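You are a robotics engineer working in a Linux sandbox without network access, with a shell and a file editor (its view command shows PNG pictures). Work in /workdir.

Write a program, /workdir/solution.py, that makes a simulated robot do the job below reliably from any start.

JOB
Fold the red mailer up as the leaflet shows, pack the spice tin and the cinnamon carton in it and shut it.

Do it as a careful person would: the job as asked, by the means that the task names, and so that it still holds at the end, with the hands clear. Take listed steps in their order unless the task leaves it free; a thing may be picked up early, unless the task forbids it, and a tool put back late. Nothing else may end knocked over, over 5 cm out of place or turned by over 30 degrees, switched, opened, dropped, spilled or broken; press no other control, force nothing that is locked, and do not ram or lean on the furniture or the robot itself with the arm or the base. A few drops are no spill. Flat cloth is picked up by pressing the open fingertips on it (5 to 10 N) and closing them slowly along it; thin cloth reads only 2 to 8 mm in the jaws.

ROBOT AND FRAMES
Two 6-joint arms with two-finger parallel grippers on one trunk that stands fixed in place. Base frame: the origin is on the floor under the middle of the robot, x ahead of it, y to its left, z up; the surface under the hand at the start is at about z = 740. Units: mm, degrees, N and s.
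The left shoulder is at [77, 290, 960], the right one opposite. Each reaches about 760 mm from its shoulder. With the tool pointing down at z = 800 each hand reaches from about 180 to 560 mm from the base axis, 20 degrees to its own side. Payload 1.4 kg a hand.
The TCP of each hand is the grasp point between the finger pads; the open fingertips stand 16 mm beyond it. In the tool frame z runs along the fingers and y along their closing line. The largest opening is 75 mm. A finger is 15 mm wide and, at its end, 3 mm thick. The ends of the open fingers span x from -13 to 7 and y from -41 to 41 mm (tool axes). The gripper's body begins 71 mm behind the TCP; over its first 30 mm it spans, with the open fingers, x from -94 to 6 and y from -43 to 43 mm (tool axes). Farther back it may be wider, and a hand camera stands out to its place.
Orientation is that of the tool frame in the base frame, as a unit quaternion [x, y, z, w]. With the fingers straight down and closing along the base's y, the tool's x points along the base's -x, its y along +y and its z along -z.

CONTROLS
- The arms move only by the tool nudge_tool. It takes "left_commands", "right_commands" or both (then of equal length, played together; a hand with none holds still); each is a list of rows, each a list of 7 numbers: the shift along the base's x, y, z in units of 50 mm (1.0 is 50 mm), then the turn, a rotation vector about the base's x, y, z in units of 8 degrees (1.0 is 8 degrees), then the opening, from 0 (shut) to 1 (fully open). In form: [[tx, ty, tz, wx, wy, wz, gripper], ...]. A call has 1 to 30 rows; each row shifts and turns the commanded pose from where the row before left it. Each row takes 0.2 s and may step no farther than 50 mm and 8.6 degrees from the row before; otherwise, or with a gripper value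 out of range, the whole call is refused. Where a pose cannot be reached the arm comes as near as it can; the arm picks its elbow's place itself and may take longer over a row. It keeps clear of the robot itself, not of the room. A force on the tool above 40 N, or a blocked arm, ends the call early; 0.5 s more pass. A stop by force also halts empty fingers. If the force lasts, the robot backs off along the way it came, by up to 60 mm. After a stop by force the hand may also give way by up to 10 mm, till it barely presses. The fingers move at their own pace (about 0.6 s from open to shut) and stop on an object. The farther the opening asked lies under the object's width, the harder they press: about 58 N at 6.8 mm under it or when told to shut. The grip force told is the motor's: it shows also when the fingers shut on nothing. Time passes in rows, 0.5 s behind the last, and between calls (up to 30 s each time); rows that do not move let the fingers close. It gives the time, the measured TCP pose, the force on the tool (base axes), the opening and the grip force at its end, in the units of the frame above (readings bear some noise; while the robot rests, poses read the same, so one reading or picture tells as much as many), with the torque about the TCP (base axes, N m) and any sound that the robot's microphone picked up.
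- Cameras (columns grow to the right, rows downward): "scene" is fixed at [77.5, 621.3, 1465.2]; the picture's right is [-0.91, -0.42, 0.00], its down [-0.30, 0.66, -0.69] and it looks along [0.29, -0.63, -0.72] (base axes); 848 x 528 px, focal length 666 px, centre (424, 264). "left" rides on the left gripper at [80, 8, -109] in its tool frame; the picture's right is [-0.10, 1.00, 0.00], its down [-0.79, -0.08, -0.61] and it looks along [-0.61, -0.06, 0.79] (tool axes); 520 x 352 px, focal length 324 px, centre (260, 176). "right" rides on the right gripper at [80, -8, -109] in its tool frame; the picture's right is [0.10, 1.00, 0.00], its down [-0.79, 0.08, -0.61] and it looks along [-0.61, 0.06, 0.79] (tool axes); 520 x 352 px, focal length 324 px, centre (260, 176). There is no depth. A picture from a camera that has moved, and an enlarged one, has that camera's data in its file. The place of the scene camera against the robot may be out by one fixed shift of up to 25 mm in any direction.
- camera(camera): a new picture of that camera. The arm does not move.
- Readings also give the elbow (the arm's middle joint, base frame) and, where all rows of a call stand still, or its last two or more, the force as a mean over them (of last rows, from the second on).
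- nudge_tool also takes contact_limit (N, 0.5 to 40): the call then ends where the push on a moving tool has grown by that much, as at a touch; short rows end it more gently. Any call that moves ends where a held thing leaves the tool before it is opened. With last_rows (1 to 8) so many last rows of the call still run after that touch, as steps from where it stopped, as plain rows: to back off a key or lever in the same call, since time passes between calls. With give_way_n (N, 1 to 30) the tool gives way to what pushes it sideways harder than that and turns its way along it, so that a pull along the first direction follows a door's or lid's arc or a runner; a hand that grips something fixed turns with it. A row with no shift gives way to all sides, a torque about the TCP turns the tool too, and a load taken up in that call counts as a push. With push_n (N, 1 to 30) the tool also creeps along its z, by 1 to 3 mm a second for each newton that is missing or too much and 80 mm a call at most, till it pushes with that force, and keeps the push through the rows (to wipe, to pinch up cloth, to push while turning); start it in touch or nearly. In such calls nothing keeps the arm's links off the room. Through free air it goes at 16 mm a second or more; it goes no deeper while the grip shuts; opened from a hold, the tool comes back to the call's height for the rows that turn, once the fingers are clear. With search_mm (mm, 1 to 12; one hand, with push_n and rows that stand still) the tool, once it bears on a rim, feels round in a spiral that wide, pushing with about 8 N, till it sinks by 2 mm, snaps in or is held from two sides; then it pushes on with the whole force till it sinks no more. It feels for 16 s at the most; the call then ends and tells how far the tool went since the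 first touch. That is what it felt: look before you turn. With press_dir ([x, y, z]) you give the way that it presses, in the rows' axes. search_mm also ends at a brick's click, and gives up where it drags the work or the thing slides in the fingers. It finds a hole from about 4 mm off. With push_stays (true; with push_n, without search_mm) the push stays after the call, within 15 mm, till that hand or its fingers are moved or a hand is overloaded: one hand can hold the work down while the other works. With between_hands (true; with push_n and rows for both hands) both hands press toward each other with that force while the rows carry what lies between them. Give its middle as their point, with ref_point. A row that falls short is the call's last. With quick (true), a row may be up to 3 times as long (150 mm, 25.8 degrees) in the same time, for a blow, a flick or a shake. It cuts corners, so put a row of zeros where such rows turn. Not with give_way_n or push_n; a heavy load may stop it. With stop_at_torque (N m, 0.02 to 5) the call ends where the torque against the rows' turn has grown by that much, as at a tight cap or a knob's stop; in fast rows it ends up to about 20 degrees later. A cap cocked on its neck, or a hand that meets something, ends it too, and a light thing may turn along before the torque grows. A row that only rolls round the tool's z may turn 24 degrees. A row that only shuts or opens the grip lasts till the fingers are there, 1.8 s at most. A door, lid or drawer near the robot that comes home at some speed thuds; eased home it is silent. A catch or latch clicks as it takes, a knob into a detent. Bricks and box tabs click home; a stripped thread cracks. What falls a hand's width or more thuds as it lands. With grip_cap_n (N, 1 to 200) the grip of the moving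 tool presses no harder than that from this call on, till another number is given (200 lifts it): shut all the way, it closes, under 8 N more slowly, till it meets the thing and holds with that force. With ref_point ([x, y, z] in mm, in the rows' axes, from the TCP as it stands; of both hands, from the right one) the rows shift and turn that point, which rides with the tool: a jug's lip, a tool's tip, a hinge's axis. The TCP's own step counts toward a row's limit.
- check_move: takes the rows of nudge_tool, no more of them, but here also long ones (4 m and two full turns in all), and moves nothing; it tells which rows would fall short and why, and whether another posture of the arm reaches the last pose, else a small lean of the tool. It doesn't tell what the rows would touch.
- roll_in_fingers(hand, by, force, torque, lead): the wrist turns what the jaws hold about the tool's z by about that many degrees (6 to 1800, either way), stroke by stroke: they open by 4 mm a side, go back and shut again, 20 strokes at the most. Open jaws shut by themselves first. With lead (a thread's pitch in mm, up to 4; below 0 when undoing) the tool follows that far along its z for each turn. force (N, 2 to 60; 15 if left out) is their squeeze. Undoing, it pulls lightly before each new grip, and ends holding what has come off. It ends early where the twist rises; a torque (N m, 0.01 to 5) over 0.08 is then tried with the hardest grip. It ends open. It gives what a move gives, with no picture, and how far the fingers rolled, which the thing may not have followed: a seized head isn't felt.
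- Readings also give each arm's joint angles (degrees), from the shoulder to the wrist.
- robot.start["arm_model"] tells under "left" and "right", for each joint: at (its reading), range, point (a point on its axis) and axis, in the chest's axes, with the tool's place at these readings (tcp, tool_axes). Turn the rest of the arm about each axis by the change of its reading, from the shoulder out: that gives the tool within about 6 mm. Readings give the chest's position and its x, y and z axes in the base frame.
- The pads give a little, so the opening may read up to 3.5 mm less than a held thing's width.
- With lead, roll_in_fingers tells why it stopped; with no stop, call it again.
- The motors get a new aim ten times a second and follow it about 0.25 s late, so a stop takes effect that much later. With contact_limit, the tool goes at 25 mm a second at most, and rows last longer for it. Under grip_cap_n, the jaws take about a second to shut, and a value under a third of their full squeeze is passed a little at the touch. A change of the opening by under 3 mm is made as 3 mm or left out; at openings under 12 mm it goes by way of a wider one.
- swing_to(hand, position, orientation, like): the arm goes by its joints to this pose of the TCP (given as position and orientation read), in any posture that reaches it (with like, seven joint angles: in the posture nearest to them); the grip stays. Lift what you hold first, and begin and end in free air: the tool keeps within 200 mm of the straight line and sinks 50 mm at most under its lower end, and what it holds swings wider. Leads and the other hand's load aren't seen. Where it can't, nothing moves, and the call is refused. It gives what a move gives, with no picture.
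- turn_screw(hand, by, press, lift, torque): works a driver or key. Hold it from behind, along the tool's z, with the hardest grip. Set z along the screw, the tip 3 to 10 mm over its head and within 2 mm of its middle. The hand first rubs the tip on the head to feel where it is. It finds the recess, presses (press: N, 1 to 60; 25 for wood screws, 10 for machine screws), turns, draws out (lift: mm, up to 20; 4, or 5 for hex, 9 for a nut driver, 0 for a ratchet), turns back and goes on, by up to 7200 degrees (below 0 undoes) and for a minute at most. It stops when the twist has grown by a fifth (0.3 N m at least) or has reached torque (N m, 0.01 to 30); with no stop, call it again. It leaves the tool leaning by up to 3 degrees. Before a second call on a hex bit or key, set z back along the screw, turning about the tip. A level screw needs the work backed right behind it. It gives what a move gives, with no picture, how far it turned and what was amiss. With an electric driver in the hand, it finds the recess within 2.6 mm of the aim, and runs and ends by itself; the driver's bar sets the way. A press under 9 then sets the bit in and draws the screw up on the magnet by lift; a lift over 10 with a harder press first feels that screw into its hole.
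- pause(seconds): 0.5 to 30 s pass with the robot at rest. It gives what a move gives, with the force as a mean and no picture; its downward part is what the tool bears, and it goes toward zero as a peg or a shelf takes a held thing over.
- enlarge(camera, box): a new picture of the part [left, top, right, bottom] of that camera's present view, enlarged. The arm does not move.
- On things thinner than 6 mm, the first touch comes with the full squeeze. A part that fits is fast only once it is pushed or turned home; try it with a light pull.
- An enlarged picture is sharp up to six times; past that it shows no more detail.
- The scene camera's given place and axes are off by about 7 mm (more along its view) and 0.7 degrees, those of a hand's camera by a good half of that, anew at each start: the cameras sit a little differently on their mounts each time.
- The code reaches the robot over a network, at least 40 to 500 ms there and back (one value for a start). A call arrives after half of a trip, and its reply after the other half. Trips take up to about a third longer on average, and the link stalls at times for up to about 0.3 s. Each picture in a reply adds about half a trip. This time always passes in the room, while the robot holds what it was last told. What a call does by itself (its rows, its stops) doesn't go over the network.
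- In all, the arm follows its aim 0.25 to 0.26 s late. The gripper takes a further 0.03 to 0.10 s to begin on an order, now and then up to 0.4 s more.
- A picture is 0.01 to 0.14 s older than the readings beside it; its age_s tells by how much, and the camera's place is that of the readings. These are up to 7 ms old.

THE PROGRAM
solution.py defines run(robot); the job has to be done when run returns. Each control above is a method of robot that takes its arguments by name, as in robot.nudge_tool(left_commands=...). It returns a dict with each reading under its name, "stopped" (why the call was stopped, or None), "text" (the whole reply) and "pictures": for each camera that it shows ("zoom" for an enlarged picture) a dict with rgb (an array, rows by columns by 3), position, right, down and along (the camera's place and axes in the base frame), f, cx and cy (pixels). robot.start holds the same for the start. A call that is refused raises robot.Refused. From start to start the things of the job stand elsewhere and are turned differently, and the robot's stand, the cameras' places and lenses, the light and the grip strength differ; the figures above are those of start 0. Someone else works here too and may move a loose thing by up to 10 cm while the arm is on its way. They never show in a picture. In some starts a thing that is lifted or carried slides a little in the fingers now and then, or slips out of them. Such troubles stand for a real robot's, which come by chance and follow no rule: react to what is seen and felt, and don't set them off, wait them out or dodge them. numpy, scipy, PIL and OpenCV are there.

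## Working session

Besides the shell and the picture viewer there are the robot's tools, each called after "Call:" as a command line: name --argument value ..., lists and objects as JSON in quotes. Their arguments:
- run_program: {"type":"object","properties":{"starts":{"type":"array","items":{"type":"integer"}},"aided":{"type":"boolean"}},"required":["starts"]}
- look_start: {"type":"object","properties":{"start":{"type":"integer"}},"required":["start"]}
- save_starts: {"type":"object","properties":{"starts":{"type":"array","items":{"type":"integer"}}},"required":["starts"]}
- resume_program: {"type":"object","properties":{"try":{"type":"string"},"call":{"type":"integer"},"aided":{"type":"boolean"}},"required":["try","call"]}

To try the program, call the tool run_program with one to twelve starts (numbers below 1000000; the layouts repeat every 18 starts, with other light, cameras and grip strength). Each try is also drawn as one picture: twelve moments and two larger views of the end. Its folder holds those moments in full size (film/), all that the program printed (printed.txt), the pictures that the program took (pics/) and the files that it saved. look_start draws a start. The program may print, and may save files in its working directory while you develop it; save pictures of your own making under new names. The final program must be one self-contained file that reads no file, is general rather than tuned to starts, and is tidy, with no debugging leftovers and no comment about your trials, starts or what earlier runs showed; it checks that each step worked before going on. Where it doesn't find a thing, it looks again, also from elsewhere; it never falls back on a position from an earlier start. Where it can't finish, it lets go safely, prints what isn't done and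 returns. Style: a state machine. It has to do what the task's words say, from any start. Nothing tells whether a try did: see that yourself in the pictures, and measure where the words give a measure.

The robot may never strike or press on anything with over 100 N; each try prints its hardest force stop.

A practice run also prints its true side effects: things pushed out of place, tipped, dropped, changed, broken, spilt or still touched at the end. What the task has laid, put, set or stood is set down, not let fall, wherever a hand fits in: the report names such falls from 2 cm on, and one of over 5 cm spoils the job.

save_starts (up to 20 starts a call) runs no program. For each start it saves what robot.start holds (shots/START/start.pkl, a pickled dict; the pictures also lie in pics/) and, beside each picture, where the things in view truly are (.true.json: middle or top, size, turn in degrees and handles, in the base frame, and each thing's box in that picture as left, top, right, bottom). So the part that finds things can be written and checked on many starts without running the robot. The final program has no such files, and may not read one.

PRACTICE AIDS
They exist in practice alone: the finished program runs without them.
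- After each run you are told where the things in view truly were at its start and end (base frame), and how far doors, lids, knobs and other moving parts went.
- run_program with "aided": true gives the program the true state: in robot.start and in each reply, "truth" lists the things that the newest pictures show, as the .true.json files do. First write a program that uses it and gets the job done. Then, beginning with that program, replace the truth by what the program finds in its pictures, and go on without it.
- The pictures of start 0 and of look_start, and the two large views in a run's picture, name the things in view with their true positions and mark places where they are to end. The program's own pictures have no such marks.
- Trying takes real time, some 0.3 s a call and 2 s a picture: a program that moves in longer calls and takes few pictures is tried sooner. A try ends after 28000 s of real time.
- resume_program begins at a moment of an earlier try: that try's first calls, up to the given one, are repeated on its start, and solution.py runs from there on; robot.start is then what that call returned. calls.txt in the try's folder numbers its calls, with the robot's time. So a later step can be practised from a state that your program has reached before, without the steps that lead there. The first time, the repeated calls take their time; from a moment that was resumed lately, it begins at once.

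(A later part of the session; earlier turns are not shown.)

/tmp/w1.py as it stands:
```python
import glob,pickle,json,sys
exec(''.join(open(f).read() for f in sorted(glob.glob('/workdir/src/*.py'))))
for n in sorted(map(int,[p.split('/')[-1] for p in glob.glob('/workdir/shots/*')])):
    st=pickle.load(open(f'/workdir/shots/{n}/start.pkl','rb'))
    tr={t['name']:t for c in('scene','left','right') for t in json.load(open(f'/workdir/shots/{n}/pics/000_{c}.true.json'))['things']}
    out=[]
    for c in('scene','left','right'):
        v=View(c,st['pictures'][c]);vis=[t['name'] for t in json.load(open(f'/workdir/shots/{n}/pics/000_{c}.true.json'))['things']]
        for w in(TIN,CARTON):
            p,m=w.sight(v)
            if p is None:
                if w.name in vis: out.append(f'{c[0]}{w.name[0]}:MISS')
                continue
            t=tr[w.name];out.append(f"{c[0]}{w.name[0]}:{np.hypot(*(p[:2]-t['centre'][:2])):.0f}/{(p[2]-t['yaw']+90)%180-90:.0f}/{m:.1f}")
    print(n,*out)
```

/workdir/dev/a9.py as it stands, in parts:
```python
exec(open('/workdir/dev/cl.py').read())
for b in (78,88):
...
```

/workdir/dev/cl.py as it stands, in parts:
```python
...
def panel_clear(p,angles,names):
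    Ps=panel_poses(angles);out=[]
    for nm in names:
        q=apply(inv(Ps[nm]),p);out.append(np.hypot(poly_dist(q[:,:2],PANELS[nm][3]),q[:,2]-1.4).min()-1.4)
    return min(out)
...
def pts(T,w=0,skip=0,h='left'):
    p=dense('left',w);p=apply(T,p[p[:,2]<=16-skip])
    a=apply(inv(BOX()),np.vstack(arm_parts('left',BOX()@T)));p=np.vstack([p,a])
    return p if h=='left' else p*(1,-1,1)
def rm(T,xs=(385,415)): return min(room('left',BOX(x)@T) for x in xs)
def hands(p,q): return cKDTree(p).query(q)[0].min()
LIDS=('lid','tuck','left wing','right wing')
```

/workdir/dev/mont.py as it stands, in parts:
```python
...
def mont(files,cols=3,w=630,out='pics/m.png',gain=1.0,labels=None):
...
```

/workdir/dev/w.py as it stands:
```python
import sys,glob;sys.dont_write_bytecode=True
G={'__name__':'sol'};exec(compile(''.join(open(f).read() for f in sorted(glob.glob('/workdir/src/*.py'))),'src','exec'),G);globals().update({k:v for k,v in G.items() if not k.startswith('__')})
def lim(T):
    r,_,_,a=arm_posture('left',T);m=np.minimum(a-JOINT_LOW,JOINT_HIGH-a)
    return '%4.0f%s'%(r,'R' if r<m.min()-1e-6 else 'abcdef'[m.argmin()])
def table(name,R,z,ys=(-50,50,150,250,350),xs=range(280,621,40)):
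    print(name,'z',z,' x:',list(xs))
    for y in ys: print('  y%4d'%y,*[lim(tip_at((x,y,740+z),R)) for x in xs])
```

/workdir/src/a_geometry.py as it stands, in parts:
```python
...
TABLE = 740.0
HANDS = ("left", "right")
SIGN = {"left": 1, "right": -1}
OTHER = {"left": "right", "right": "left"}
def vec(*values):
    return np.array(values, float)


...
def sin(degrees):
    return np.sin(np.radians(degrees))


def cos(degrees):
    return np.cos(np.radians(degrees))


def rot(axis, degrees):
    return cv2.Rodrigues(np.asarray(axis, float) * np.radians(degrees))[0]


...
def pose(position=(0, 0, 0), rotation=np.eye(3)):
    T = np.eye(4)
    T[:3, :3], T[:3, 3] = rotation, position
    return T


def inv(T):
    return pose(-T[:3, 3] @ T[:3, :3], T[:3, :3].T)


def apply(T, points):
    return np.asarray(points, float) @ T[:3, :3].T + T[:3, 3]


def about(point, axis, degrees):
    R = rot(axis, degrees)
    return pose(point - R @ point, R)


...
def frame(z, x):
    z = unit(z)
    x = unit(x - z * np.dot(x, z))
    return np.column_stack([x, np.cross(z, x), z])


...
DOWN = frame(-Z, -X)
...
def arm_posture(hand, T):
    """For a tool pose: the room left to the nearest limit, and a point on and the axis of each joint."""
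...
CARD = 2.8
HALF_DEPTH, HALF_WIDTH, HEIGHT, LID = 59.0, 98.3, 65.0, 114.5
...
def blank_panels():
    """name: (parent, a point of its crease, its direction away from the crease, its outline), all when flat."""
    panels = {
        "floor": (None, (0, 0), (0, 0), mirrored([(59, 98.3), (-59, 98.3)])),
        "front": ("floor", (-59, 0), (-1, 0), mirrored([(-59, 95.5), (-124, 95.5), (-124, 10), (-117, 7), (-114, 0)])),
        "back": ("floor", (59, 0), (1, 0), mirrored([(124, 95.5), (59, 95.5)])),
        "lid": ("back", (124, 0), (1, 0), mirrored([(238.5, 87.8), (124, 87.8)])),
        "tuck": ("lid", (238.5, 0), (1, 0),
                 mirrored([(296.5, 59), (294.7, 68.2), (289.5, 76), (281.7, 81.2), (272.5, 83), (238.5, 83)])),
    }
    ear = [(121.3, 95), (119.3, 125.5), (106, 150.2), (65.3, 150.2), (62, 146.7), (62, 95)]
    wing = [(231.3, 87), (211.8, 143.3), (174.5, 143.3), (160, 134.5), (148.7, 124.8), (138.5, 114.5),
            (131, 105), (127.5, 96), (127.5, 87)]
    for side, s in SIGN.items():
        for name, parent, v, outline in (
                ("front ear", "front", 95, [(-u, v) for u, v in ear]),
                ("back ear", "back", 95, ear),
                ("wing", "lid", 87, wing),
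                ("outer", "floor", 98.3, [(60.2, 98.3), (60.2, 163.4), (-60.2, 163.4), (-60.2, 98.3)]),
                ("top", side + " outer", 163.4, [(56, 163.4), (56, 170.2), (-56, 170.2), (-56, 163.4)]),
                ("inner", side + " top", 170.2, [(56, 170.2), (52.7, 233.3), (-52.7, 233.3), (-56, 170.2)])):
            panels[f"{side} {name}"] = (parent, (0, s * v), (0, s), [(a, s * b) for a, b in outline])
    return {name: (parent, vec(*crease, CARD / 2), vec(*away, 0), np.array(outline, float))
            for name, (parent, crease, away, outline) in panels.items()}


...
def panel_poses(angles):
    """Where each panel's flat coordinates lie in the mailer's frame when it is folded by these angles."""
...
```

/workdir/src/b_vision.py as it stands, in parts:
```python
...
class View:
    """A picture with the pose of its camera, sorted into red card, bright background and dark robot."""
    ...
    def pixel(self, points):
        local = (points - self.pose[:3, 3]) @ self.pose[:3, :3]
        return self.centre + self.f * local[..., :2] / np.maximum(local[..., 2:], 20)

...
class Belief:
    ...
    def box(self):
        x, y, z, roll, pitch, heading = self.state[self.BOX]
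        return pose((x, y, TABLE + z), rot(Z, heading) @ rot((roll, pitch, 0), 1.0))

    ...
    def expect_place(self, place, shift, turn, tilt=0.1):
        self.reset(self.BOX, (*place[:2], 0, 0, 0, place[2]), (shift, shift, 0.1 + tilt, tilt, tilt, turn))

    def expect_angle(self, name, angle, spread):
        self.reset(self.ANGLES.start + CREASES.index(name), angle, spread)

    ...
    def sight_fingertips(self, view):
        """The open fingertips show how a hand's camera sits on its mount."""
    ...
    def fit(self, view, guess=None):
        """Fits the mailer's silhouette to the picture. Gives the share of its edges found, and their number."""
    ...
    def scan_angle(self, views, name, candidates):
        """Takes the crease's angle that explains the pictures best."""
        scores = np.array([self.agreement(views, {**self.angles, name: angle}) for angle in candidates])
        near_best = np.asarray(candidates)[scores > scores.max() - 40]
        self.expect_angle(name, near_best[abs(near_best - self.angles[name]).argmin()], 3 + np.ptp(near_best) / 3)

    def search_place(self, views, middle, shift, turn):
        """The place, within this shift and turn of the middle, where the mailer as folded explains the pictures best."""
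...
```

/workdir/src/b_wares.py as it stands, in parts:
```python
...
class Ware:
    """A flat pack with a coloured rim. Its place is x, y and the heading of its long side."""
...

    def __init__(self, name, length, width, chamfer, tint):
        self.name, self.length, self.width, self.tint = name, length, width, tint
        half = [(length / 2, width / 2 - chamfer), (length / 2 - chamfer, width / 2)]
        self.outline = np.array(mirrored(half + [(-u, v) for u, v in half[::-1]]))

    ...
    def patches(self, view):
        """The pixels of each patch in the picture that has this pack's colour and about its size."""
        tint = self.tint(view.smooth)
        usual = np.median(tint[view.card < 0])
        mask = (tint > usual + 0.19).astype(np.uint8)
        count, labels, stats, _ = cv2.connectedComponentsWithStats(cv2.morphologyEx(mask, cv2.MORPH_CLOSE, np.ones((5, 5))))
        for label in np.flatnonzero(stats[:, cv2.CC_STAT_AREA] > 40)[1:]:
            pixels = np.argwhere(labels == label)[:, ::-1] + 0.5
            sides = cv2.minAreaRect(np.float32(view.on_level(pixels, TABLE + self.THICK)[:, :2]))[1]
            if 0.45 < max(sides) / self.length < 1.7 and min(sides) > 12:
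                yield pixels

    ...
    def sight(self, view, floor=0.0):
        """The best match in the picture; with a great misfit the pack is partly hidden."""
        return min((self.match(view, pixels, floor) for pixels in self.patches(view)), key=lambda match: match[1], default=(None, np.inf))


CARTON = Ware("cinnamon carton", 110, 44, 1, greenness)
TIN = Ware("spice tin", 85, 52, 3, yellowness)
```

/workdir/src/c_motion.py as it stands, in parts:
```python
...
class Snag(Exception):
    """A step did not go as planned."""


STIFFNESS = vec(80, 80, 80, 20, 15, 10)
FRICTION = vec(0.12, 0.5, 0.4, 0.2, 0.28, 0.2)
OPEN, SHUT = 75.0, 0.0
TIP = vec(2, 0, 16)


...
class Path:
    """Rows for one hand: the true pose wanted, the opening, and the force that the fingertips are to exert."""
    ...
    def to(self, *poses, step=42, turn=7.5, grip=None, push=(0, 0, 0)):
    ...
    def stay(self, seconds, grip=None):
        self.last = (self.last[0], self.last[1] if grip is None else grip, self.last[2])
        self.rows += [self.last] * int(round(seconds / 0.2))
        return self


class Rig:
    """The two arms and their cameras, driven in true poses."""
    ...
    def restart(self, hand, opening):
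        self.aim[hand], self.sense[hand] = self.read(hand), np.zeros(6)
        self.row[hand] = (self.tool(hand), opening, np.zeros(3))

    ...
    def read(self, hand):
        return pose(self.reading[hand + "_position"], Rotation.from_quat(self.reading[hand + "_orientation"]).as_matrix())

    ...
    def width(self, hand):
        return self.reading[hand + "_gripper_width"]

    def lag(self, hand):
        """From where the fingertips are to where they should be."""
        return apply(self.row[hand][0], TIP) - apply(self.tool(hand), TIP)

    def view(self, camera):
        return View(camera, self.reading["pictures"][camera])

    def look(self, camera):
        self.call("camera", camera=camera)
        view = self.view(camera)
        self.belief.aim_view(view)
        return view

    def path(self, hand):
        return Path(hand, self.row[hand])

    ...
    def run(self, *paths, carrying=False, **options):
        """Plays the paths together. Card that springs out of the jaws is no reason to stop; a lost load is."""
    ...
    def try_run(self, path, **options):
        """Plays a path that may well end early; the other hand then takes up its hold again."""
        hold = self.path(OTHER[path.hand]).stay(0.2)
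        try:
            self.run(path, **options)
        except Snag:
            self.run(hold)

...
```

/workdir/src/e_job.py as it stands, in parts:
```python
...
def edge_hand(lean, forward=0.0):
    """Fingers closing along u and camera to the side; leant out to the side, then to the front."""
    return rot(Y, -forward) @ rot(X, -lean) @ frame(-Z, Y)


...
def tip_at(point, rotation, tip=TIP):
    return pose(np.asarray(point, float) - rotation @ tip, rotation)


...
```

```bash
cd /workdir; cat > /tmp/w2.py <<'E'
import glob,pickle,json,sys
sys.path.insert(0,'/workdir/dev');from mont import mont
exec(''.join(open(f).read() for f in sorted(glob.glob('/workdir/src/*.py'))))
ims=[]
for n,c,w in[(0,'scene',CARTON),(2,'scene',CARTON),(4,'scene',CARTON),(6,'scene',CARTON),(13,'scene',CARTON),(15,'scene',CARTON),(1,'scene',TIN),(6,'scene',TIN),(0,'left',TIN),(3,'left',TIN),(3,'right',CARTON),(7,'right',CARTON)]:
    st=pickle.load(open(f'/workdir/shots/{n}/start.pkl','rb'))
    t=[t for t in json.load(open(f'/workdir/shots/{n}/pics/000_{c}.true.json'))['things'] if t['name']==w.name][0]
    v=View(c,st['pictures'][c]);b=[k for k in t if 'box' in k][0];l,tp,r,bt=t[b];cx,cy=int((l+r)/2),int((tp+bt)/2)
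    pad=lambda a:np.pad(a,((80,80),(80,80),(0,0)))[cy+35:cy+125,cx+20:cx+140]
    tint=w.tint(v.smooth);u=np.median(tint[v.card<0])
    ims.append(np.vstack([pad(v.rgb[...,::-1]),pad(np.dstack([np.clip((tint-u)*500+40,0,255)]*3))]).astype(np.uint8))
    print(n,c,round(float(u),2),round(float(np.percentile(pad(tint[...,None]),99)),2))
cv2.imwrite('/workdir/pics/m.png',cv2.resize(np.vstack([np.hstack(ims[:6]),np.hstack(ims[6:])]),None,fx=2,fy=2,interpolation=cv2.INTER_NEAREST))
E
python3 /tmp/w2.py
```

```text
0 scene 0.0 0.22
2 scene 0.01 0.19
4 scene 0.03 0.26
6 scene -0.03 0.18
13 scene -0.02 0.12Traceback (most recent call last):
  File "/tmp/w2.py", line 8, in <module>
    v=View(c,st['pictures'][c]);b=[k for k in t if 'box' in k][0];l,tp,r,bt=t[b];cx,cy=int((l+r)/2),int((tp+bt)/2)
                                  ~~~~~~~~~~~~~~~~~~~~~~~~~~~~^^^
IndexError: list index out of range
```

View /workdir/pics/m.png

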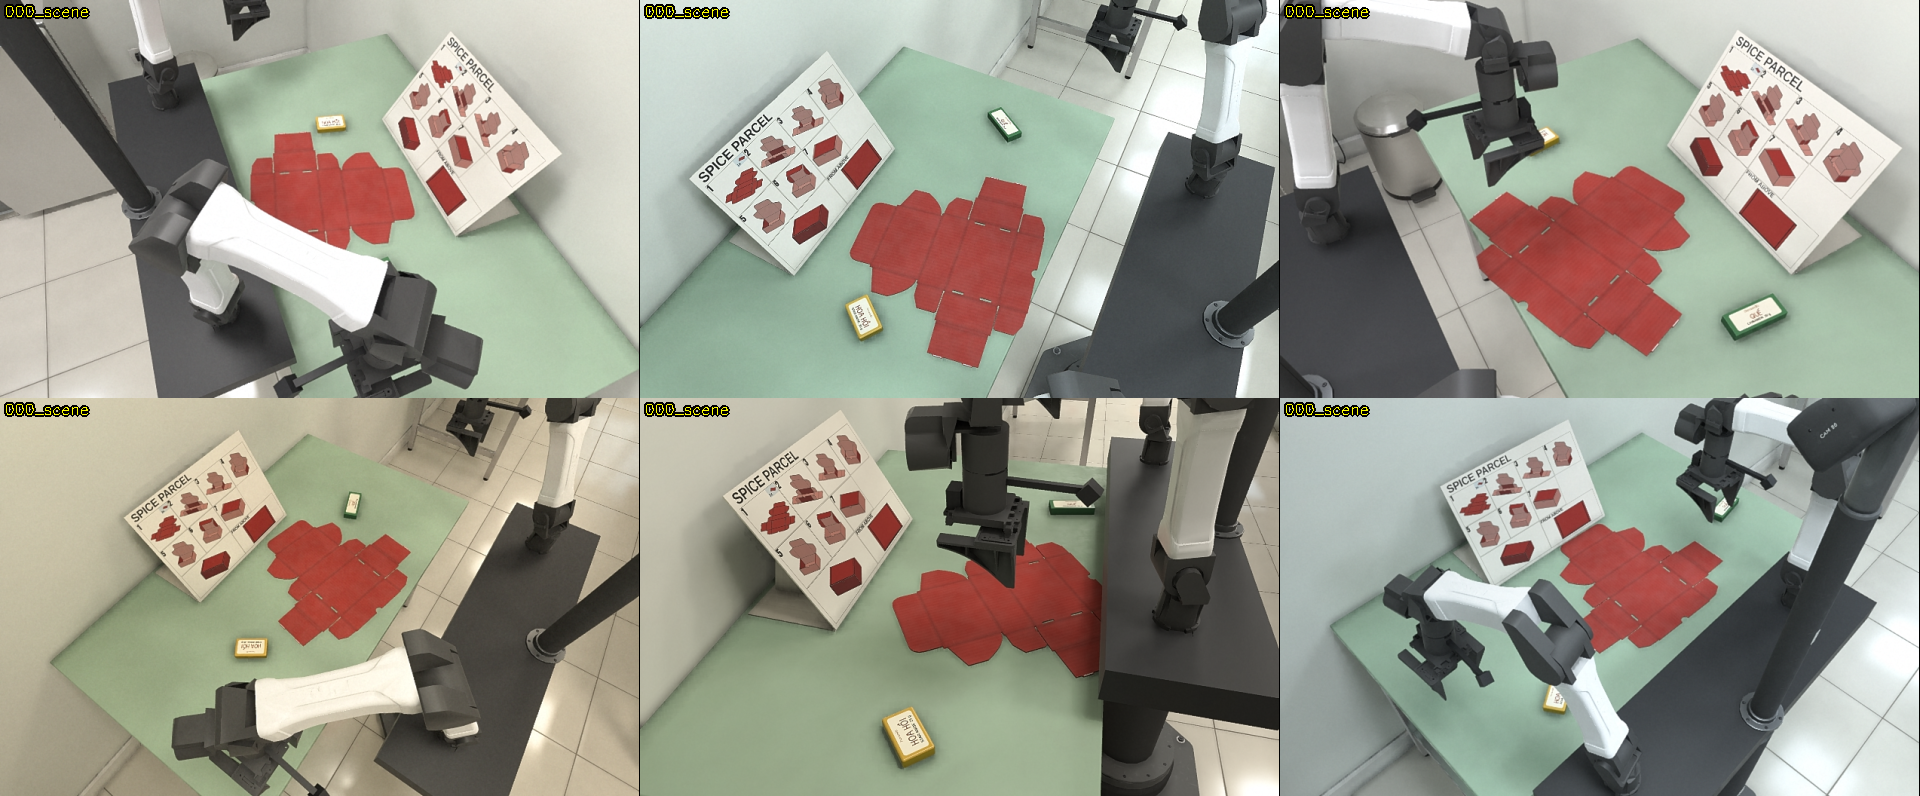

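```bash
cd /workdir; cat > /tmp/w2.py <<'E'
import glob,pickle,json,sys
exec(''.join(open(f).read() for f in sorted(glob.glob('/workdir/src/*.py'))))
ims=[]
for n,c,w in[(0,'scene',CARTON),(2,'scene',CARTON),(4,'scene',CARTON),(6,'scene',CARTON),(13,'scene',CARTON),(15,'scene',CARTON),(1,'scene',TIN),(6,'scene',TIN),(0,'left',TIN),(3,'left',TIN),(6,'left',TIN),(3,'right',CARTON),(7,'right',CARTON),(1,'right',CARTON),(6,'right',CARTON),(9,'right',CARTON),(12,'right',CARTON),(13,'right',CARTON)]:
    st=pickle.load(open(f'/workdir/shots/{n}/start.pkl','rb'))
    t=[t for t in json.load(open(f'/workdir/shots/{n}/pics/000_{c}.true.json'))['things'] if t['name']==w.name][0]
    v=View(c,st['pictures'][c]);cx,cy=np.clip(v.pixel(np.array(t['centre'],float)),0,v.rgb.shape[1::-1]).astype(int)
    pad=lambda a:np.pad(a,((80,80),(80,80),(0,0)))[cy+35:cy+125,cx+20:cx+140]
    tint=w.tint(v.smooth);u=np.median(tint[v.card<0])
    ims.append(np.vstack([pad(v.rgb[...,::-1]),pad(np.dstack([np.clip((tint-u)*500+40,0,255)]*3))]).astype(np.uint8))
    print(n,c,round(float(u),2),round(float(np.percentile(pad(tint[...,None]),99)),2),end=' | ')
cv2.imwrite('/workdir/pics/m.png',cv2.resize(np.vstack([np.hstack(ims[:9]),np.hstack(ims[9:])]),None,fx=1.5,fy=1.5,interpolation=cv2.INTER_NEAREST))
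E
python3 /tmp/w2.py
```

```text
0 scene 0.0 0.22 | 2 scene 0.01 0.19 | 4 scene 0.03 0.26 | 6 scene -0.03 0.18 | 13 scene -0.02 0.12 | 15 scene -0.03 0.01 | 1 scene 0.03 0.39 | 6 scene 0.06 0.46 | 0 left -0.01 0.51 | 3 left 0.06 0.49 | 6 left 0.1 0.52 | 3 right 0.03 0.19 | 7 right 0.06 0.27 | 1 right 0.04 0.22 | 6 right 0.05 0.22 | 9 right 0.03 0.2 | 12 right 0.07 0.08 | 13 right 0.07 0.07 | 
```

View /workdir/pics/m.png

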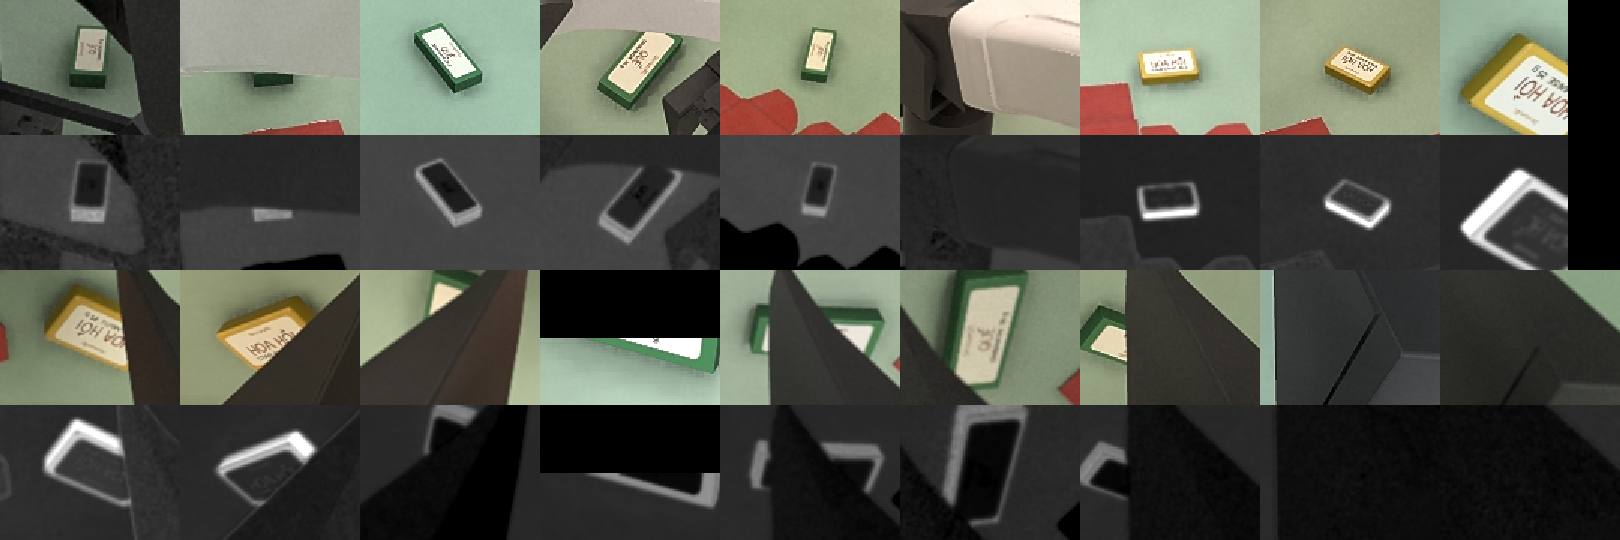

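```bash
cd /workdir; cat > /tmp/c2.py <<'E'
exec(open('/workdir/dev/cl.py').read())
base={'front':90,'back':90,**{f'{s} {n}':90 for s in HANDS for n in('outer','top','inner','front ear','back ear')}}
def held(u,v,z,tilt,lean):
    # item frame: bottom middle at (u,v,z), tilted so that the hand leans to the front
    return pose((u,v,z),rot(Y,-tilt))@tip_at((0,0,6),edge_hand(lean))
for name,w,rows in(('carton',44,[(14,95,0),(22,50,10),(31,10,17)]),('tin',52,[(-12,95,0),(-20,45,-6),(-25,8,-9)])):
  for u,z,tilt in rows:
    for v in(0,12,25):
        out=[]
        for lean in(-10,0,10,20,30):
            T=held(u,v,z,tilt,lean);p=pts(T,w+(8 if z<12 else 0))
            out.append('%3.0f/%2.0f,%2.0f,%2.0f'%(rm(T,(380,415)),panel_clear(p,base,['lid','tuck','back','left wing','right wing']),panel_clear(p,base,['front']),panel_clear(p,base,['left inner','right inner','left top','right top'])))
        print(name,u,z,tilt,'v',v,*out,sep='  ')
E
python3 /tmp/c2.py
```

```text
carton  14  95  0  v  0  -13/-1,58,79    0/-1,58,86   14/-1,58,90   27/-1,58,91   41/-1,57,91
carton  14  95  0  v  12   -9/-1,58,82    4/-1,58,82   17/-1,58,81   31/-1,57,81   44/-1,57,81
carton  14  95  0  v  25   -5/-1,57,70    8/-1,58,70   21/-1,58,70   34/-1,57,70   46/-1,57,69
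carton  22  50  10  v  0    3/ 1,42,31   19/ 4,46,48   34/ 4,46,63   49/ 4,45,72   62/ 3,44,58
carton  22  50  10  v  12    7/ 1,41,32   23/ 4,46,50   38/ 4,46,68   52/ 4,45,63   64/ 3,44,55
carton  22  50  10  v  25   12/ 1,41,34   27/ 4,46,54   42/ 4,46,57   56/ 4,45,51   63/ 3,44,44
carton  31  10  17  v  0   12/-1,19,-1   30/ 1,19, 0   46/ 1,19,18   61/ 0,19,32   60/-1,19,23
carton  31  10  17  v  12   17/-1,19,-1   34/ 1,19, 8   50/ 1,19,27   65/ 0,19,36   58/-1,19,30
carton  31  10  17  v  25   22/-1,19, 6   39/ 1,19,21   55/ 1,19,38   64/ 0,19,34   56/-1,19,19
tin  -12  95  0  v  0   -6/21,37,79    9/21,38,86   23/21,38,90   37/21,37,91   51/21,37,91
tin  -12  95  0  v  12   -1/21,37,82   13/21,38,82   27/21,37,81   41/21,37,81   51/21,36,81
tin  -12  95  0  v  25    4/21,37,70   17/21,38,70   31/21,37,70   42/21,37,70   51/21,36,69
tin  -20  45  -6  v  0   -8/19, 9,30    8/19,10,46   22/18,10,62   37/16, 9,67   51/15, 9,53
tin  -20  45  -6  v  12   -2/19, 9,30   12/19,10,48   26/18,10,67   40/16, 9,63   53/15, 9,53
tin  -20  45  -6  v  25    3/19, 9,32   16/19,10,52   30/18,10,57   43/16, 9,50   54/15, 9,42
tin  -25  8  -9  v  0   -7/11,-1,-0    8/12,-1, 7   22/13,-1,24   36/11,-1,31   50/10,-1,22
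tin  -25  8  -9  v  12   -2/11,-1,-1   12/12,-1,11   26/13,-1,31   40/11,-1,35   53/10,-1,33
tin  -25  8  -9  v  25    2/11,-1, 9   16/12,-1,23   30/13,-1,42   43/11,-1,36   56/10,-1,21
```

```bash
cd /workdir; python3 - <<'E'
s=open('src/b_wares.py').read()
s=s.replace('''        usual = np.median(tint[view.card < 0])
        mask = (tint > usual + 0.19).astype(np.uint8)''','''        mask = (tint > np.percentile(tint[view.card < 0], 85) + self.contrast).astype(np.uint8)''')
s=s.replace("chamfer, tint):","chamfer, tint, contrast):").replace("self.name, self.length, self.width, self.tint = name, length, width, tint","self.name, self.length, self.width, self.tint, self.contrast = name, length, width, tint, contrast")
s=s.replace("1, greenness)","1, greenness, 0.06)").replace("3, yellowness)","3, yellowness, 0.12)")
open('src/b_wares.py','w').write(s)
E
sed -i "s/vis=\[t\['name'\] for t in json.load(open(f'\/workdir\/shots\/{n}\/pics\/000_{c}.true.json'))\['things'\]\]/vis=[t['name'] for t in json.load(open(f'\/workdir\/shots\/{n}\/pics\/000_{c}.true.json'))['things'] if any('box' in k for k in t)]/" /tmp/w1.py; python3 /tmp/w1.py
```

```text
0 ss:14/0/0.7 sc:28/0/6.8 ls:24/-12/6.6 rc:20/-1/5.2
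1 ss:6/3/1.7 sc:MISS ls:23/-12/6.9 rc:49/-68/19.3
2 ss:16/-0/0.5 sc:MISS ls:23/1/3.0 rc:23/-1/3.8
3 ss:52/1/0.4 sc:27/1/0.3 ls:4/-40/5.8 rs:22/-14/9.7 rc:22/-6/21.6
4 ss:12/1/1.2 sc:22/0/0.8 ls:6/2/12.7 rc:55/53/17.7
5 ss:33/-1/3.3 sc:25/-1/2.6 ls:8/1/2.0 rc:45/1/13.8
6 ss:9/-3/2.3 sc:14/0/3.7 ls:12/24/6.0 rc:10/2/4.3
7 ss:32/-1/1.4 sc:34/1/3.4 ls:11/3/1.8 rc:47/24/27.4
8 ss:9/1/1.3 ls:14/-45/6.5 rc:9/-1/2.2
9 ss:18/1/1.5 sc:MISS rc:70/-57/15.7
10 ss:16/-0/4.1 sc:17/0/0.8 ls:4/-0/3.7 rc:13/3/3.2
11 ss:29/-1/2.0 sc:30/-6/19.8 rc:16/1/0.5
12 ss:28/39/6.6 sc:24/-1/0.6 ls:24/4/1.1 lc:37/-25/18.3
13 ss:13/0/0.8 sc:36/1/18.0
14 ss:7/78/20.6 sc:529/-36/5.5 ls:13/-6/6.4 rc:MISS
15 ss:9/-1/1.2 ls:19/3/0.5 rc:8/-1/2.2
16 ss:23/0/0.8 sc:51/3/3.5 ls:10/0/0.9 rc:74/12/22.8
17 ss:19/12/11.8 sc:33/10/7.9 rc:8/11/11.1
```

```bash
cd /workdir; cp -r src /tmp/src_old; python3 - <<'E'
s=open('src/b_wares.py').read()
s=s.replace('''        mask = (tint > np.percentile(tint[view.card < 0], 85) + self.contrast).astype(np.uint8)
        count, labels, stats, _ = cv2.connectedComponentsWithStats(cv2.morphologyEx(mask, cv2.MORPH_CLOSE, np.ones((5, 5))))
        for label in np.flatnonzero(stats[:, cv2.CC_STAT_AREA] > 40)[1:]:
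''','''        tint = (tint - np.percentile(tint[view.card < 0], 85)) / self.contrast
        count, labels = cv2.connectedComponents(cv2.morphologyEx(np.uint8(tint > 1), cv2.MORPH_CLOSE, np.ones((5, 5))))
        for label in np.flatnonzero(np.bincount(labels[tint > 1.8], minlength=count) > 25):
''').replace("            pixels = np.argwhere(labels == label)","            pixels = np.argwhere(labels == label)")
s+='WARES = (CARTON, TIN)\n'
open('src/b_wares.py','w').write(s)
E
python3 /tmp/w1.py | sed -n '2p;3p;6p;10p;14p;15p;17p'
cat > src/d_hands.py <<'E'


# ---------------------------------------------------------------- hand poses
# Poses in the mailer's frame are written for the left hand; `Hands.at` mirrors them for the right.

BENCH = vec(385, 0, 0)
FLIP = np.diag([1.0, -1, 1, 1])
SETTING_TIME = 4


def flat_hand(lean, swing=0.0, forward=0.0):
    """Fingers closing along v and camera to the front; tipped to the front, leant out, then swung round to the front."""
    return rot(Z, swing) @ rot(X, -lean) @ rot(Y, -forward) @ DOWN


def edge_hand(lean, forward=0.0):
    """Fingers closing along u and camera to the side; leant out to the side, then to the front."""
    return rot(Y, -forward) @ rot(X, -lean) @ frame(-Z, Y)


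def overhand(lean):
    """Like edge_hand, but with the camera on the inner side, where the fingers have their straight edge."""
    return edge_hand(lean) @ rot(Z, 180)


def tip_at(point, rotation, tip=TIP):
    return pose(np.asarray(point, float) - rotation @ tip, rotation)


def finger(rotation, direction, opening=OPEN):
    """The tip, in the tool's frame, of the finger that lies farther in this direction."""
    return TIP + np.sign(rotation[:, 1] @ direction) * opening / 2 * Y


def standing(u, v, rotation):
    """The pose with the fingertips' lower corner on the card."""
    return tip_at((u, v, CARD), rotation, vec(0.5 - 5.5 * np.sign(rotation[2, 0]), 0, TIP[2]))


def front_hold(angle, radius=26):
    """The pose that pinches the front wall, standing at this angle, with the fingertips this far from its crease."""
    return about(vec(-HALF_DEPTH, 0, CARD / 2), Y, angle - 90) @ tip_at((-HALF_DEPTH, 58, radius), edge_hand(30))


def upright_by(angle):
    """The direction that is tipped by this angle from straight up toward the front."""
    return vec(-sin(angle), 0, cos(angle))


def on_lid(angle, radius, v, out=CARD / 2):
    """A point on the outside of the lid, lowered by this angle, this far from its hinge."""
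    return vec(HALF_DEPTH, v, HEIGHT + CARD / 2) + radius * upright_by(angle) + out * upright_by(angle - 90)


def raised(T, height):
    return pose(height * Z) @ T


def backed(T, distance):
    """The pose drawn back along the fingers."""
    return T @ pose(-distance * Z)


def down(newtons):
    return -newtons * Z


def laid(place, height=0.0):
    return pose((*place[:2], TABLE + height), rot(Z, place[2]))


def grasp(lean):
    """The pose, in a pack's frame, that holds it across its middle, leaning toward the camera's side."""
    return tip_at((0, 0, 6), flat_hand(0, 0, lean))


def bearing(hand, place):
    """The direction, in degrees, in which this arm reaches out to a place."""
    return np.degrees(np.arctan2(place[1] - SIGN[hand] * 300, place[0] - 60))


def nearer_hand(place):
    return "left" if place[1] > 0 else "right"


def easiest(options, ease, enough=10):
    """The first option that is easy enough, or else the one that comes nearest to that."""
    return max(options, key=lambda option: min(ease(option), enough))


# ---------------------------------------------------------------- moves and looks that the steps share

class Hands:
    def __init__(self, robot):
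        self.rig = Rig(robot)
        self.holder = None
        self.last_seen = {}

    @property
    def belief(self):
        return self.rig.belief

    def angle(self, crease):
        return self.belief.angles[crease]

    def at(self, hand, T):
        return self.belief.box @ (T if hand == "left" else FLIP @ T @ FLIP)

    def towards(self, hand, direction):
        return self.belief.box[:3, :3] @ (vec(1, SIGN[hand], 1) * direction)

    def room(self, hand, *poses):
        return min(room(hand, self.at(hand, T)) for T in poses)

    def unturned(self, hand):
        """The turn that takes most of the mailer's heading out of a hand's pose."""
        return rot(Z, -0.6 * SIGN[hand] * self.belief.place[2])

    def is_at(self, place, shift, turn):
        miss = self.belief.place - place
        return np.hypot(*miss[:2]) < shift and abs(miss[2]) < turn

    def go(self, hand, *poses, **options):
        return self.rig.path(hand).to(*[self.at(hand, T) for T in poses], **options)

    def swing(self, hand, goal, **options):
        """The path to a pose in the base frame that rolls the wrist the way its joint can go."""
        path = self.rig.path(hand)
        start = path.last[0]
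        _, _, axes, angles = arm_posture(hand, start)
        roll = arm_posture(hand, goal)[3][5] - angles[5]
        if abs(roll) > 110:
            path.to(pose((start + goal)[:3, 3] / 2, rot(axes[5], roll / 2) @ start[:3, :3]), **options)
        return path.to(goal, **options)

    def press(self, hand, T, newtons, grip=SHUT):
        """The path that comes down gently on the card at T and presses on it."""
        return (self.go(hand, raised(T, 70), grip=grip).to(self.at(hand, raised(T, 12)))
                .to(self.at(hand, raised(T, -2)), step=5).to(self.at(hand, T), push=down(newtons)))

    def braced(self, path):
        """Plays one hand's path while the other, which holds the mailer, counters its sideways push."""
        T, opening, force = self.rig.row[OTHER[path.hand]]
        rows = [(T, opening, force * Z - push * (1, 1, 0)) for _, _, push in path.rows]
        self.rig.run(path, Path(OTHER[path.hand], rows[-1], rows))

    def rise(self, hand, height):
        path = self.rig.path(hand)
        return path.to(path.last[0]).to(raised(path.last[0], height))

    def let_go(self, hand):
        """Opens a hand a little and draws it back along its fingers, then up."""
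        rig = self.rig
        rig.restart(hand, min(rig.width(hand) + 12, OPEN))
        start = rig.row[hand][0]
        rig.try_run(rig.path(hand).stay(0.6), grip_cap_n=200)
        if start[2, 3] < TABLE + 190:
            ways = [[backed(start, back), raised(backed(start, back), up)] for back in (70, 35, 0) for up in (90, 50, 20)]
            rig.try_run(rig.path(hand).to(*easiest(ways, lambda way: min(room(hand, T) for T in way), 2), step=20))

    # ------------------------------------------------------------ the mailer

    def lookout(self, hand):
        return tip_at((0, 215, 160), self.unturned(hand) @ edge_hand(4))

    def measure(self, views, shift, expected):
        """Fits the mailer's place and the creases named, each given as (expected, least, most). Tells if it fits."""
        belief, before = self.belief, copy.deepcopy(self.belief)
        creases = {name.replace("_", " "): angles for name, angles in expected.items()}
        for name, (angle, _, _) in creases.items():
            belief.expect_angle(name, angle, 5)
        belief.expect_place(belief.place, min(shift, 40), min(shift / 3, 10))
        if shift > 40:
            belief.expect_place(belief.search_place(views, belief.place, shift, 54), 40, 10)
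        for _ in range(2 if creases else 1):
            if 8 < shift <= 40:
                belief.expect_place(belief.search_place(views, belief.place, 42, 18), 6, 2)
            for name, (_, least, most) in creases.items():
                belief.scan_angle(views, name, np.arange(least, most + 1, 4.0))
        fits = [belief.fit(view, belief.search_place([view], belief.place, 42, 6) if shift > 40 else None) for view in views]
        if any(share > 0.6 and count > 40 for share, count in fits):
            return True
        self.rig.belief = before
        return False

    def inspect(self, hands=HANDS, shift=6, **expected):
        views = [self.rig.look(hand) for hand in hands]
        if not (self.measure(views, shift, expected) or self.measure(views, 30, expected)):
            raise Snag("the mailer is not where or as it should be")

    def look_over(self, **options):
        self.rig.run(*[self.swing(hand, self.at(hand, self.lookout(hand)), grip=SHUT) for hand in HANDS])
        self.inspect(**options)

    def look_at_lid(self, **expected):
        self.rig.run(*[self.go(hand, tip_at((10, 215, 215), edge_hand(14)), grip=SHUT) for hand in HANDS])
        self.inspect(shift=12, **expected)

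    def overview(self, x=340, y=140, yaw=0, lean=0):
        """Takes both hands high over the table and gives their pictures."""
        goals = {hand: pose((x, SIGN[hand] * y, 1000), flat_hand(0, SIGN[hand] * yaw, lean)) for hand in HANDS}
        self.rig.run(*[self.swing(hand, goals[hand], grip=OPEN) for hand in HANDS])
        return [self.rig.look(hand) for hand in HANDS]

    def find_mailer(self, **expected):
        for viewpoint in ((340, 140), (330, 260, -70, 5), (290, 150, -20, -8)):
            views = self.overview(*viewpoint) + [self.rig.look("scene")]
            for view in views[:2]:
                self.belief.sight_fingertips(view)
            if self.measure(views, 224, expected):
                return views
        raise Snag("the mailer is nowhere to be seen")

    def hold_front(self, hand, angle=86):
        """Pinches the front wall upright and presses the mailer down on the bench; the other hand then lets go of it."""
        rig, belief, before = self.rig, self.belief, self.holder
        if before == hand:
            return
        first = min(self.angle("front"), angle)
        rig.run(self.go(hand, pose(80 * upright_by(90 - first)) @ front_hold(first), grip=40)
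                .to(self.at(hand, front_hold(first)), step=25).stay(1.0, grip=SHUT))
        if not 0.8 < rig.width(hand) < 6:
            raise Snag("the front wall is not in the jaws")
        if before is None and not (first > 80 and self.is_at(BENCH, 22, 5)):
            rig.run(self.go(hand, front_hold(angle), push=down(4)))
            belief.expect_place(BENCH, 8, 3)
            belief.expect_angle("front", angle, 0.5)
            rig.run(self.go(hand, front_hold(angle), push=down(3), step=10, turn=3))
        rig.run(self.go(hand, front_hold(angle), push=down(18)))
        self.release_front()
        self.holder = hand

    def release_front(self):
        if self.holder:
            path, self.holder = self.rig.path(self.holder), None
            self.rig.run(path.to(path.last[0]).stay(0.6, grip=40).to(raised(path.last[0], 80)))

    def prise(self, hand, flap, edge, outward, camera_side, tip_back, most):
        """One open finger pins the card, the other pinches a flat flap's edge and rocks it up; it stays a little raised."""
        rig, gap = self.rig, 6
        upright = rot(np.cross(Z, camera_side), tip_back) @ frame(-Z, camera_side)
        pin, bite = edge + (gap - OPEN) * outward + CARD * Z, OPEN - gap

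        def rocked(angle, opening=OPEN):
            return tip_at(pin, rot(np.cross(outward, Z), angle) @ upright, finger(upright, -outward, opening) + 4 * X)

        def pinching(angle, opening):
            return trim @ self.at(hand, rocked(angle, opening))

        most = next((a for a in range(most, 16, -4) if self.room(hand, rocked(a)) > 5), 16)
        rig.run(self.go(hand, raised(rocked(0), 100), raised(rocked(0), 60), grip=OPEN))
        self.inspect([hand], 8)
        for attempt in range(5):
            if self.angle(flap) > 7:
                return
            rig.run(self.go(hand, raised(rocked(-2), 12), step=25))
            trim = pose(rig.lag(hand) * (1, 1, 0))
            for level, angle in ((-2.2 - 0.8 * (attempt % 2), 20), (-1.0, most)):
                path = rig.path(hand).to(pinching(level, OPEN), step=5, push=rig.row[hand][2])
                path.to(path.last[0], push=down(12)).to(pinching(level, bite), push=down(12), grip=bite - 3).stay(0.8)
                path.to(pinching(0.5, bite), push=down(12), grip=bite - 22, turn=1.5)
                path.to(pinching(angle, bite - angle / 8), push=down(12)).stay(0.2)
                rig.try_run(path, grip_cap_n=7)
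                rig.try_run(rig.path(hand).stay(0.4, grip=OPEN).to(pinching(angle / 2, OPEN), push=down(6)))
            rig.run(self.rise(hand, 15).to(self.at(hand, raised(rocked(0), 60))), grip_cap_n=200)
            self.inspect([hand], 4, **{flap: (9, 0, 60)})
        require(self.angle(flap) > 7, f"the {flap} does not come off the table")

    def take_wing(self, hand, beside):
        """Pinches a wing of the upright lid, while the other hand plays the path beside."""
        hold = self.wing_hold(self.angle("back"), min(self.angle(hand + " wing"), 20))
        self.rig.run(self.go(hand, pose((-50, 30, 0)) @ backed(hold, 60), backed(hold, 60), grip=OPEN), beside)
        self.rig.run(self.go(hand, hold, step=25).stay(1.0, grip=SHUT))
        require(0.8 < self.rig.width(hand) < 8, "the lid's wing is not in the jaws")
        return hold

    def wing_hold(self, back, wing):
        poses = panel_poses({"back": back, "lid": self.angle("lid"), "left wing": wing})
        return poses["left wing"] @ tip_at((188, 108, CARD / 2), rot(Y, 90) @ edge_hand(50))

    def leave_wing(self, hand, hold):
        outside = backed(hold, 60)
        self.rig.run(self.rig.path(hand).stay(0.4, grip=OPEN).to(self.at(hand, outside), self.at(hand, pose((-60, 30, 0)) @ outside)))

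    # ------------------------------------------------------------ the packs

    def stand_by(self, hand):
        return self.swing(hand, pose((350, SIGN[hand] * 270, 930), flat_hand(0, -SIGN[hand] * 45)), grip=OPEN)

    def in_mailer(self, place):
        """A pack's place in the mailer's frame."""
        u, v, _ = apply(inv(self.belief.box), (*place[:2], TABLE))
        return vec(u, v, (place[2] - self.belief.place[2]) % 180)

    def is_inside(self, place):
        return self.angle("front") > 80 and (abs(self.in_mailer(place)[:2]) < (HALF_DEPTH, HALF_WIDTH)).all()

    def grip_for(self, hand, place):
        """How best to take a pack: the place with its heading turned to suit the wrist, the lean, and the room left."""
        def ease(option):
            hold = laid(option[0]) @ grasp(option[1])
            return min(room(hand, hold), room(hand, raised(hold, 45)), 12 + option[1])

        options = [(vec(*place[:2], place[2] + turn), lean) for lean in (14, 22, 8, 30, 0, -10) for turn in (0, 180)]
        best = easiest(options, ease)
        return (*best, ease(best))

    def close_look(self, ware, place):
        """Brings a hand's camera over a place and gives what it sees of the pack."""
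        hand = nearer_hand(place)
        if self.is_inside(place):
            self.rig.run(self.go(hand, self.lookout(hand), tip_at((-15, 40, 140), edge_hand(8)), grip=OPEN))
            view = self.rig.look(hand)
            self.rig.run(self.go(hand, self.lookout(hand)))
            return ware.sight(view, CARD)
        turned, lean, _ = self.grip_for(hand, place)
        headings = (turned[2], bearing(hand, place), bearing(hand, place) - SIGN[hand] * 60)
        viewpoints = [laid((*place[:2], heading)) @ grasp(tilt) @ pose((back, 0, -105))
                      for back in (50, 100, 150) for heading in headings for tilt in (min(lean, 14), 20, -10)]
        viewpoint = easiest(viewpoints, lambda T: room(hand, T), 6)
        self.rig.run(self.swing(hand, viewpoint, grip=OPEN))
        return ware.sight(self.rig.look(hand))

    def clues(self, ware):
        """Places where the pack may be: where it was last, then what ever more pictures show."""
        if ware.name in self.last_seen:
            yield self.last_seen[ware.name]
        for viewpoint in ((330, 330, 0, -12), (340, 200, 50, -15), (330, 260, -70, 5), (280, 400, -60, -5)):
            views = self.overview(*viewpoint) + [self.rig.look("scene")]
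            for place, misfit in sorted((ware.sight(view) for view in views), key=lambda sighting: sighting[1]):
                if place is not None:
                    yield place

    def find(self, ware):
        """The pack's place, as a hand's camera sees it from close by."""
        for place in self.clues(ware):
            for _ in range(3):
                if not (170 < place[0] < 760 and abs(place[1]) < 680):
                    break
                aim, (place, misfit) = place, self.close_look(ware, place)
                if place is None:
                    break
                if misfit < 2.5 and nearer_hand(aim) == nearer_hand(place) and np.linalg.norm((place - aim)[:2]) < 45:
                    self.last_seen[ware.name] = place
                    return place
        raise Snag(f"the {ware.name} is nowhere to be seen")

    def rake(self, hand, place):
        """Presses shut fingertips on a pack that is out of reach and draws it nearer. Gives where it should then be."""
        way = -vec(cos(bearing(hand, place)), sin(bearing(hand, place)), 0)
        distance = easiest(range(30, 121, 15), lambda far: self.grip_for(hand, place + far * way)[2], 14)
        touches = [laid((*place[:2], bearing(hand, place))) @ tip_at((0, 0, Ware.THICK), flat_hand(-SIGN[hand] * lean, -SIGN[hand] * 90))
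                   for lean in (20, 35, 50, 60)]
        touch = easiest(touches, lambda T: min(room(hand, T), room(hand, raised(T, 40))))
        drawn = pose(distance * way) @ touch
        self.rig.run(self.swing(hand, raised(touch, 40), grip=SHUT).to(raised(touch, 8), step=15).to(touch, step=4, push=down(5))
                     .to(drawn, step=8, push=down(5) + 2 * way).stay(0.2).to(raised(drawn, 50), step=15))
        return place + distance * way

    def take(self, hand, ware, hold, opening=OPEN):
        """Shuts the jaws on a pack at this pose of the base frame and lifts it a little."""
        rig = self.rig
        rig.run(self.swing(hand, raised(hold, 45), grip=opening).to(hold, step=10))
        require(rig.lag(hand)[2] > -8, f"a finger came down on the {ware.name}")
        rig.run(rig.path(hand).stay(1.4, grip=SHUT), grip_cap_n=20)
        self.carry(ware, rig.path(hand).to(raised(hold, 22), step=10))

    def carry(self, ware, path):
        self.rig.run(path, carrying=True)
        require(abs(self.rig.width(path.hand) - ware.width) < 7, f"the {ware.name} is not in the jaws")

    def set_down(self, hand, ware, T, spread):
        """Lowers the pack until it bears, opens the jaws by this much and draws them out along the fingers."""
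        self.rig.run(self.rig.path(hand).to(T, step=5, push=down(3)).stay(0.4))
        self.rig.run(self.rig.path(hand).stay(0.6, grip=ware.width + spread).to(backed(T, 25), step=8).to(backed(T, 70), step=15), grip_cap_n=200)
E
python3 - <<'E'
s=open('/workdir/src/c_motion.py').read()
s=s.replace('''    """A step did not go as planned."""

''','''    """A step did not go as planned."""


def require(condition, otherwise):
    if not condition:
        raise Snag(otherwise)

''')
open('/workdir/src/c_motion.py','w').write(s)
E
```

```text
1 ss:6/3/1.7 sc:MISS ls:23/-12/6.9 rc:49/-68/19.3
2 ss:16/-0/0.5 sc:MISS ls:23/1/3.0 rc:23/-1/3.8
5 ss:33/-1/3.3 sc:25/-1/2.6 ls:8/1/2.0 rc:45/1/13.8
9 ss:18/1/1.5 sc:MISS rc:70/-57/15.7
13 ss:13/0/0.8 sc:36/1/18.0
14 ss:MISS sc:MISS ls:13/-6/6.4 rc:MISS
16 ss:23/0/0.8 sc:51/3/3.5 ls:10/0/0.9 rc:74/12/22.8
```

```bash
cd /workdir; python3 - <<'E'
import sys;sys.path.insert(0,'dev')
from mont import mont
mont([f'runs/055_start0/fit_{n}_{h}.jpg' for n in (171,182) for h in('left','right')],cols=2,w=640)
E
```

```text
(no output)
```

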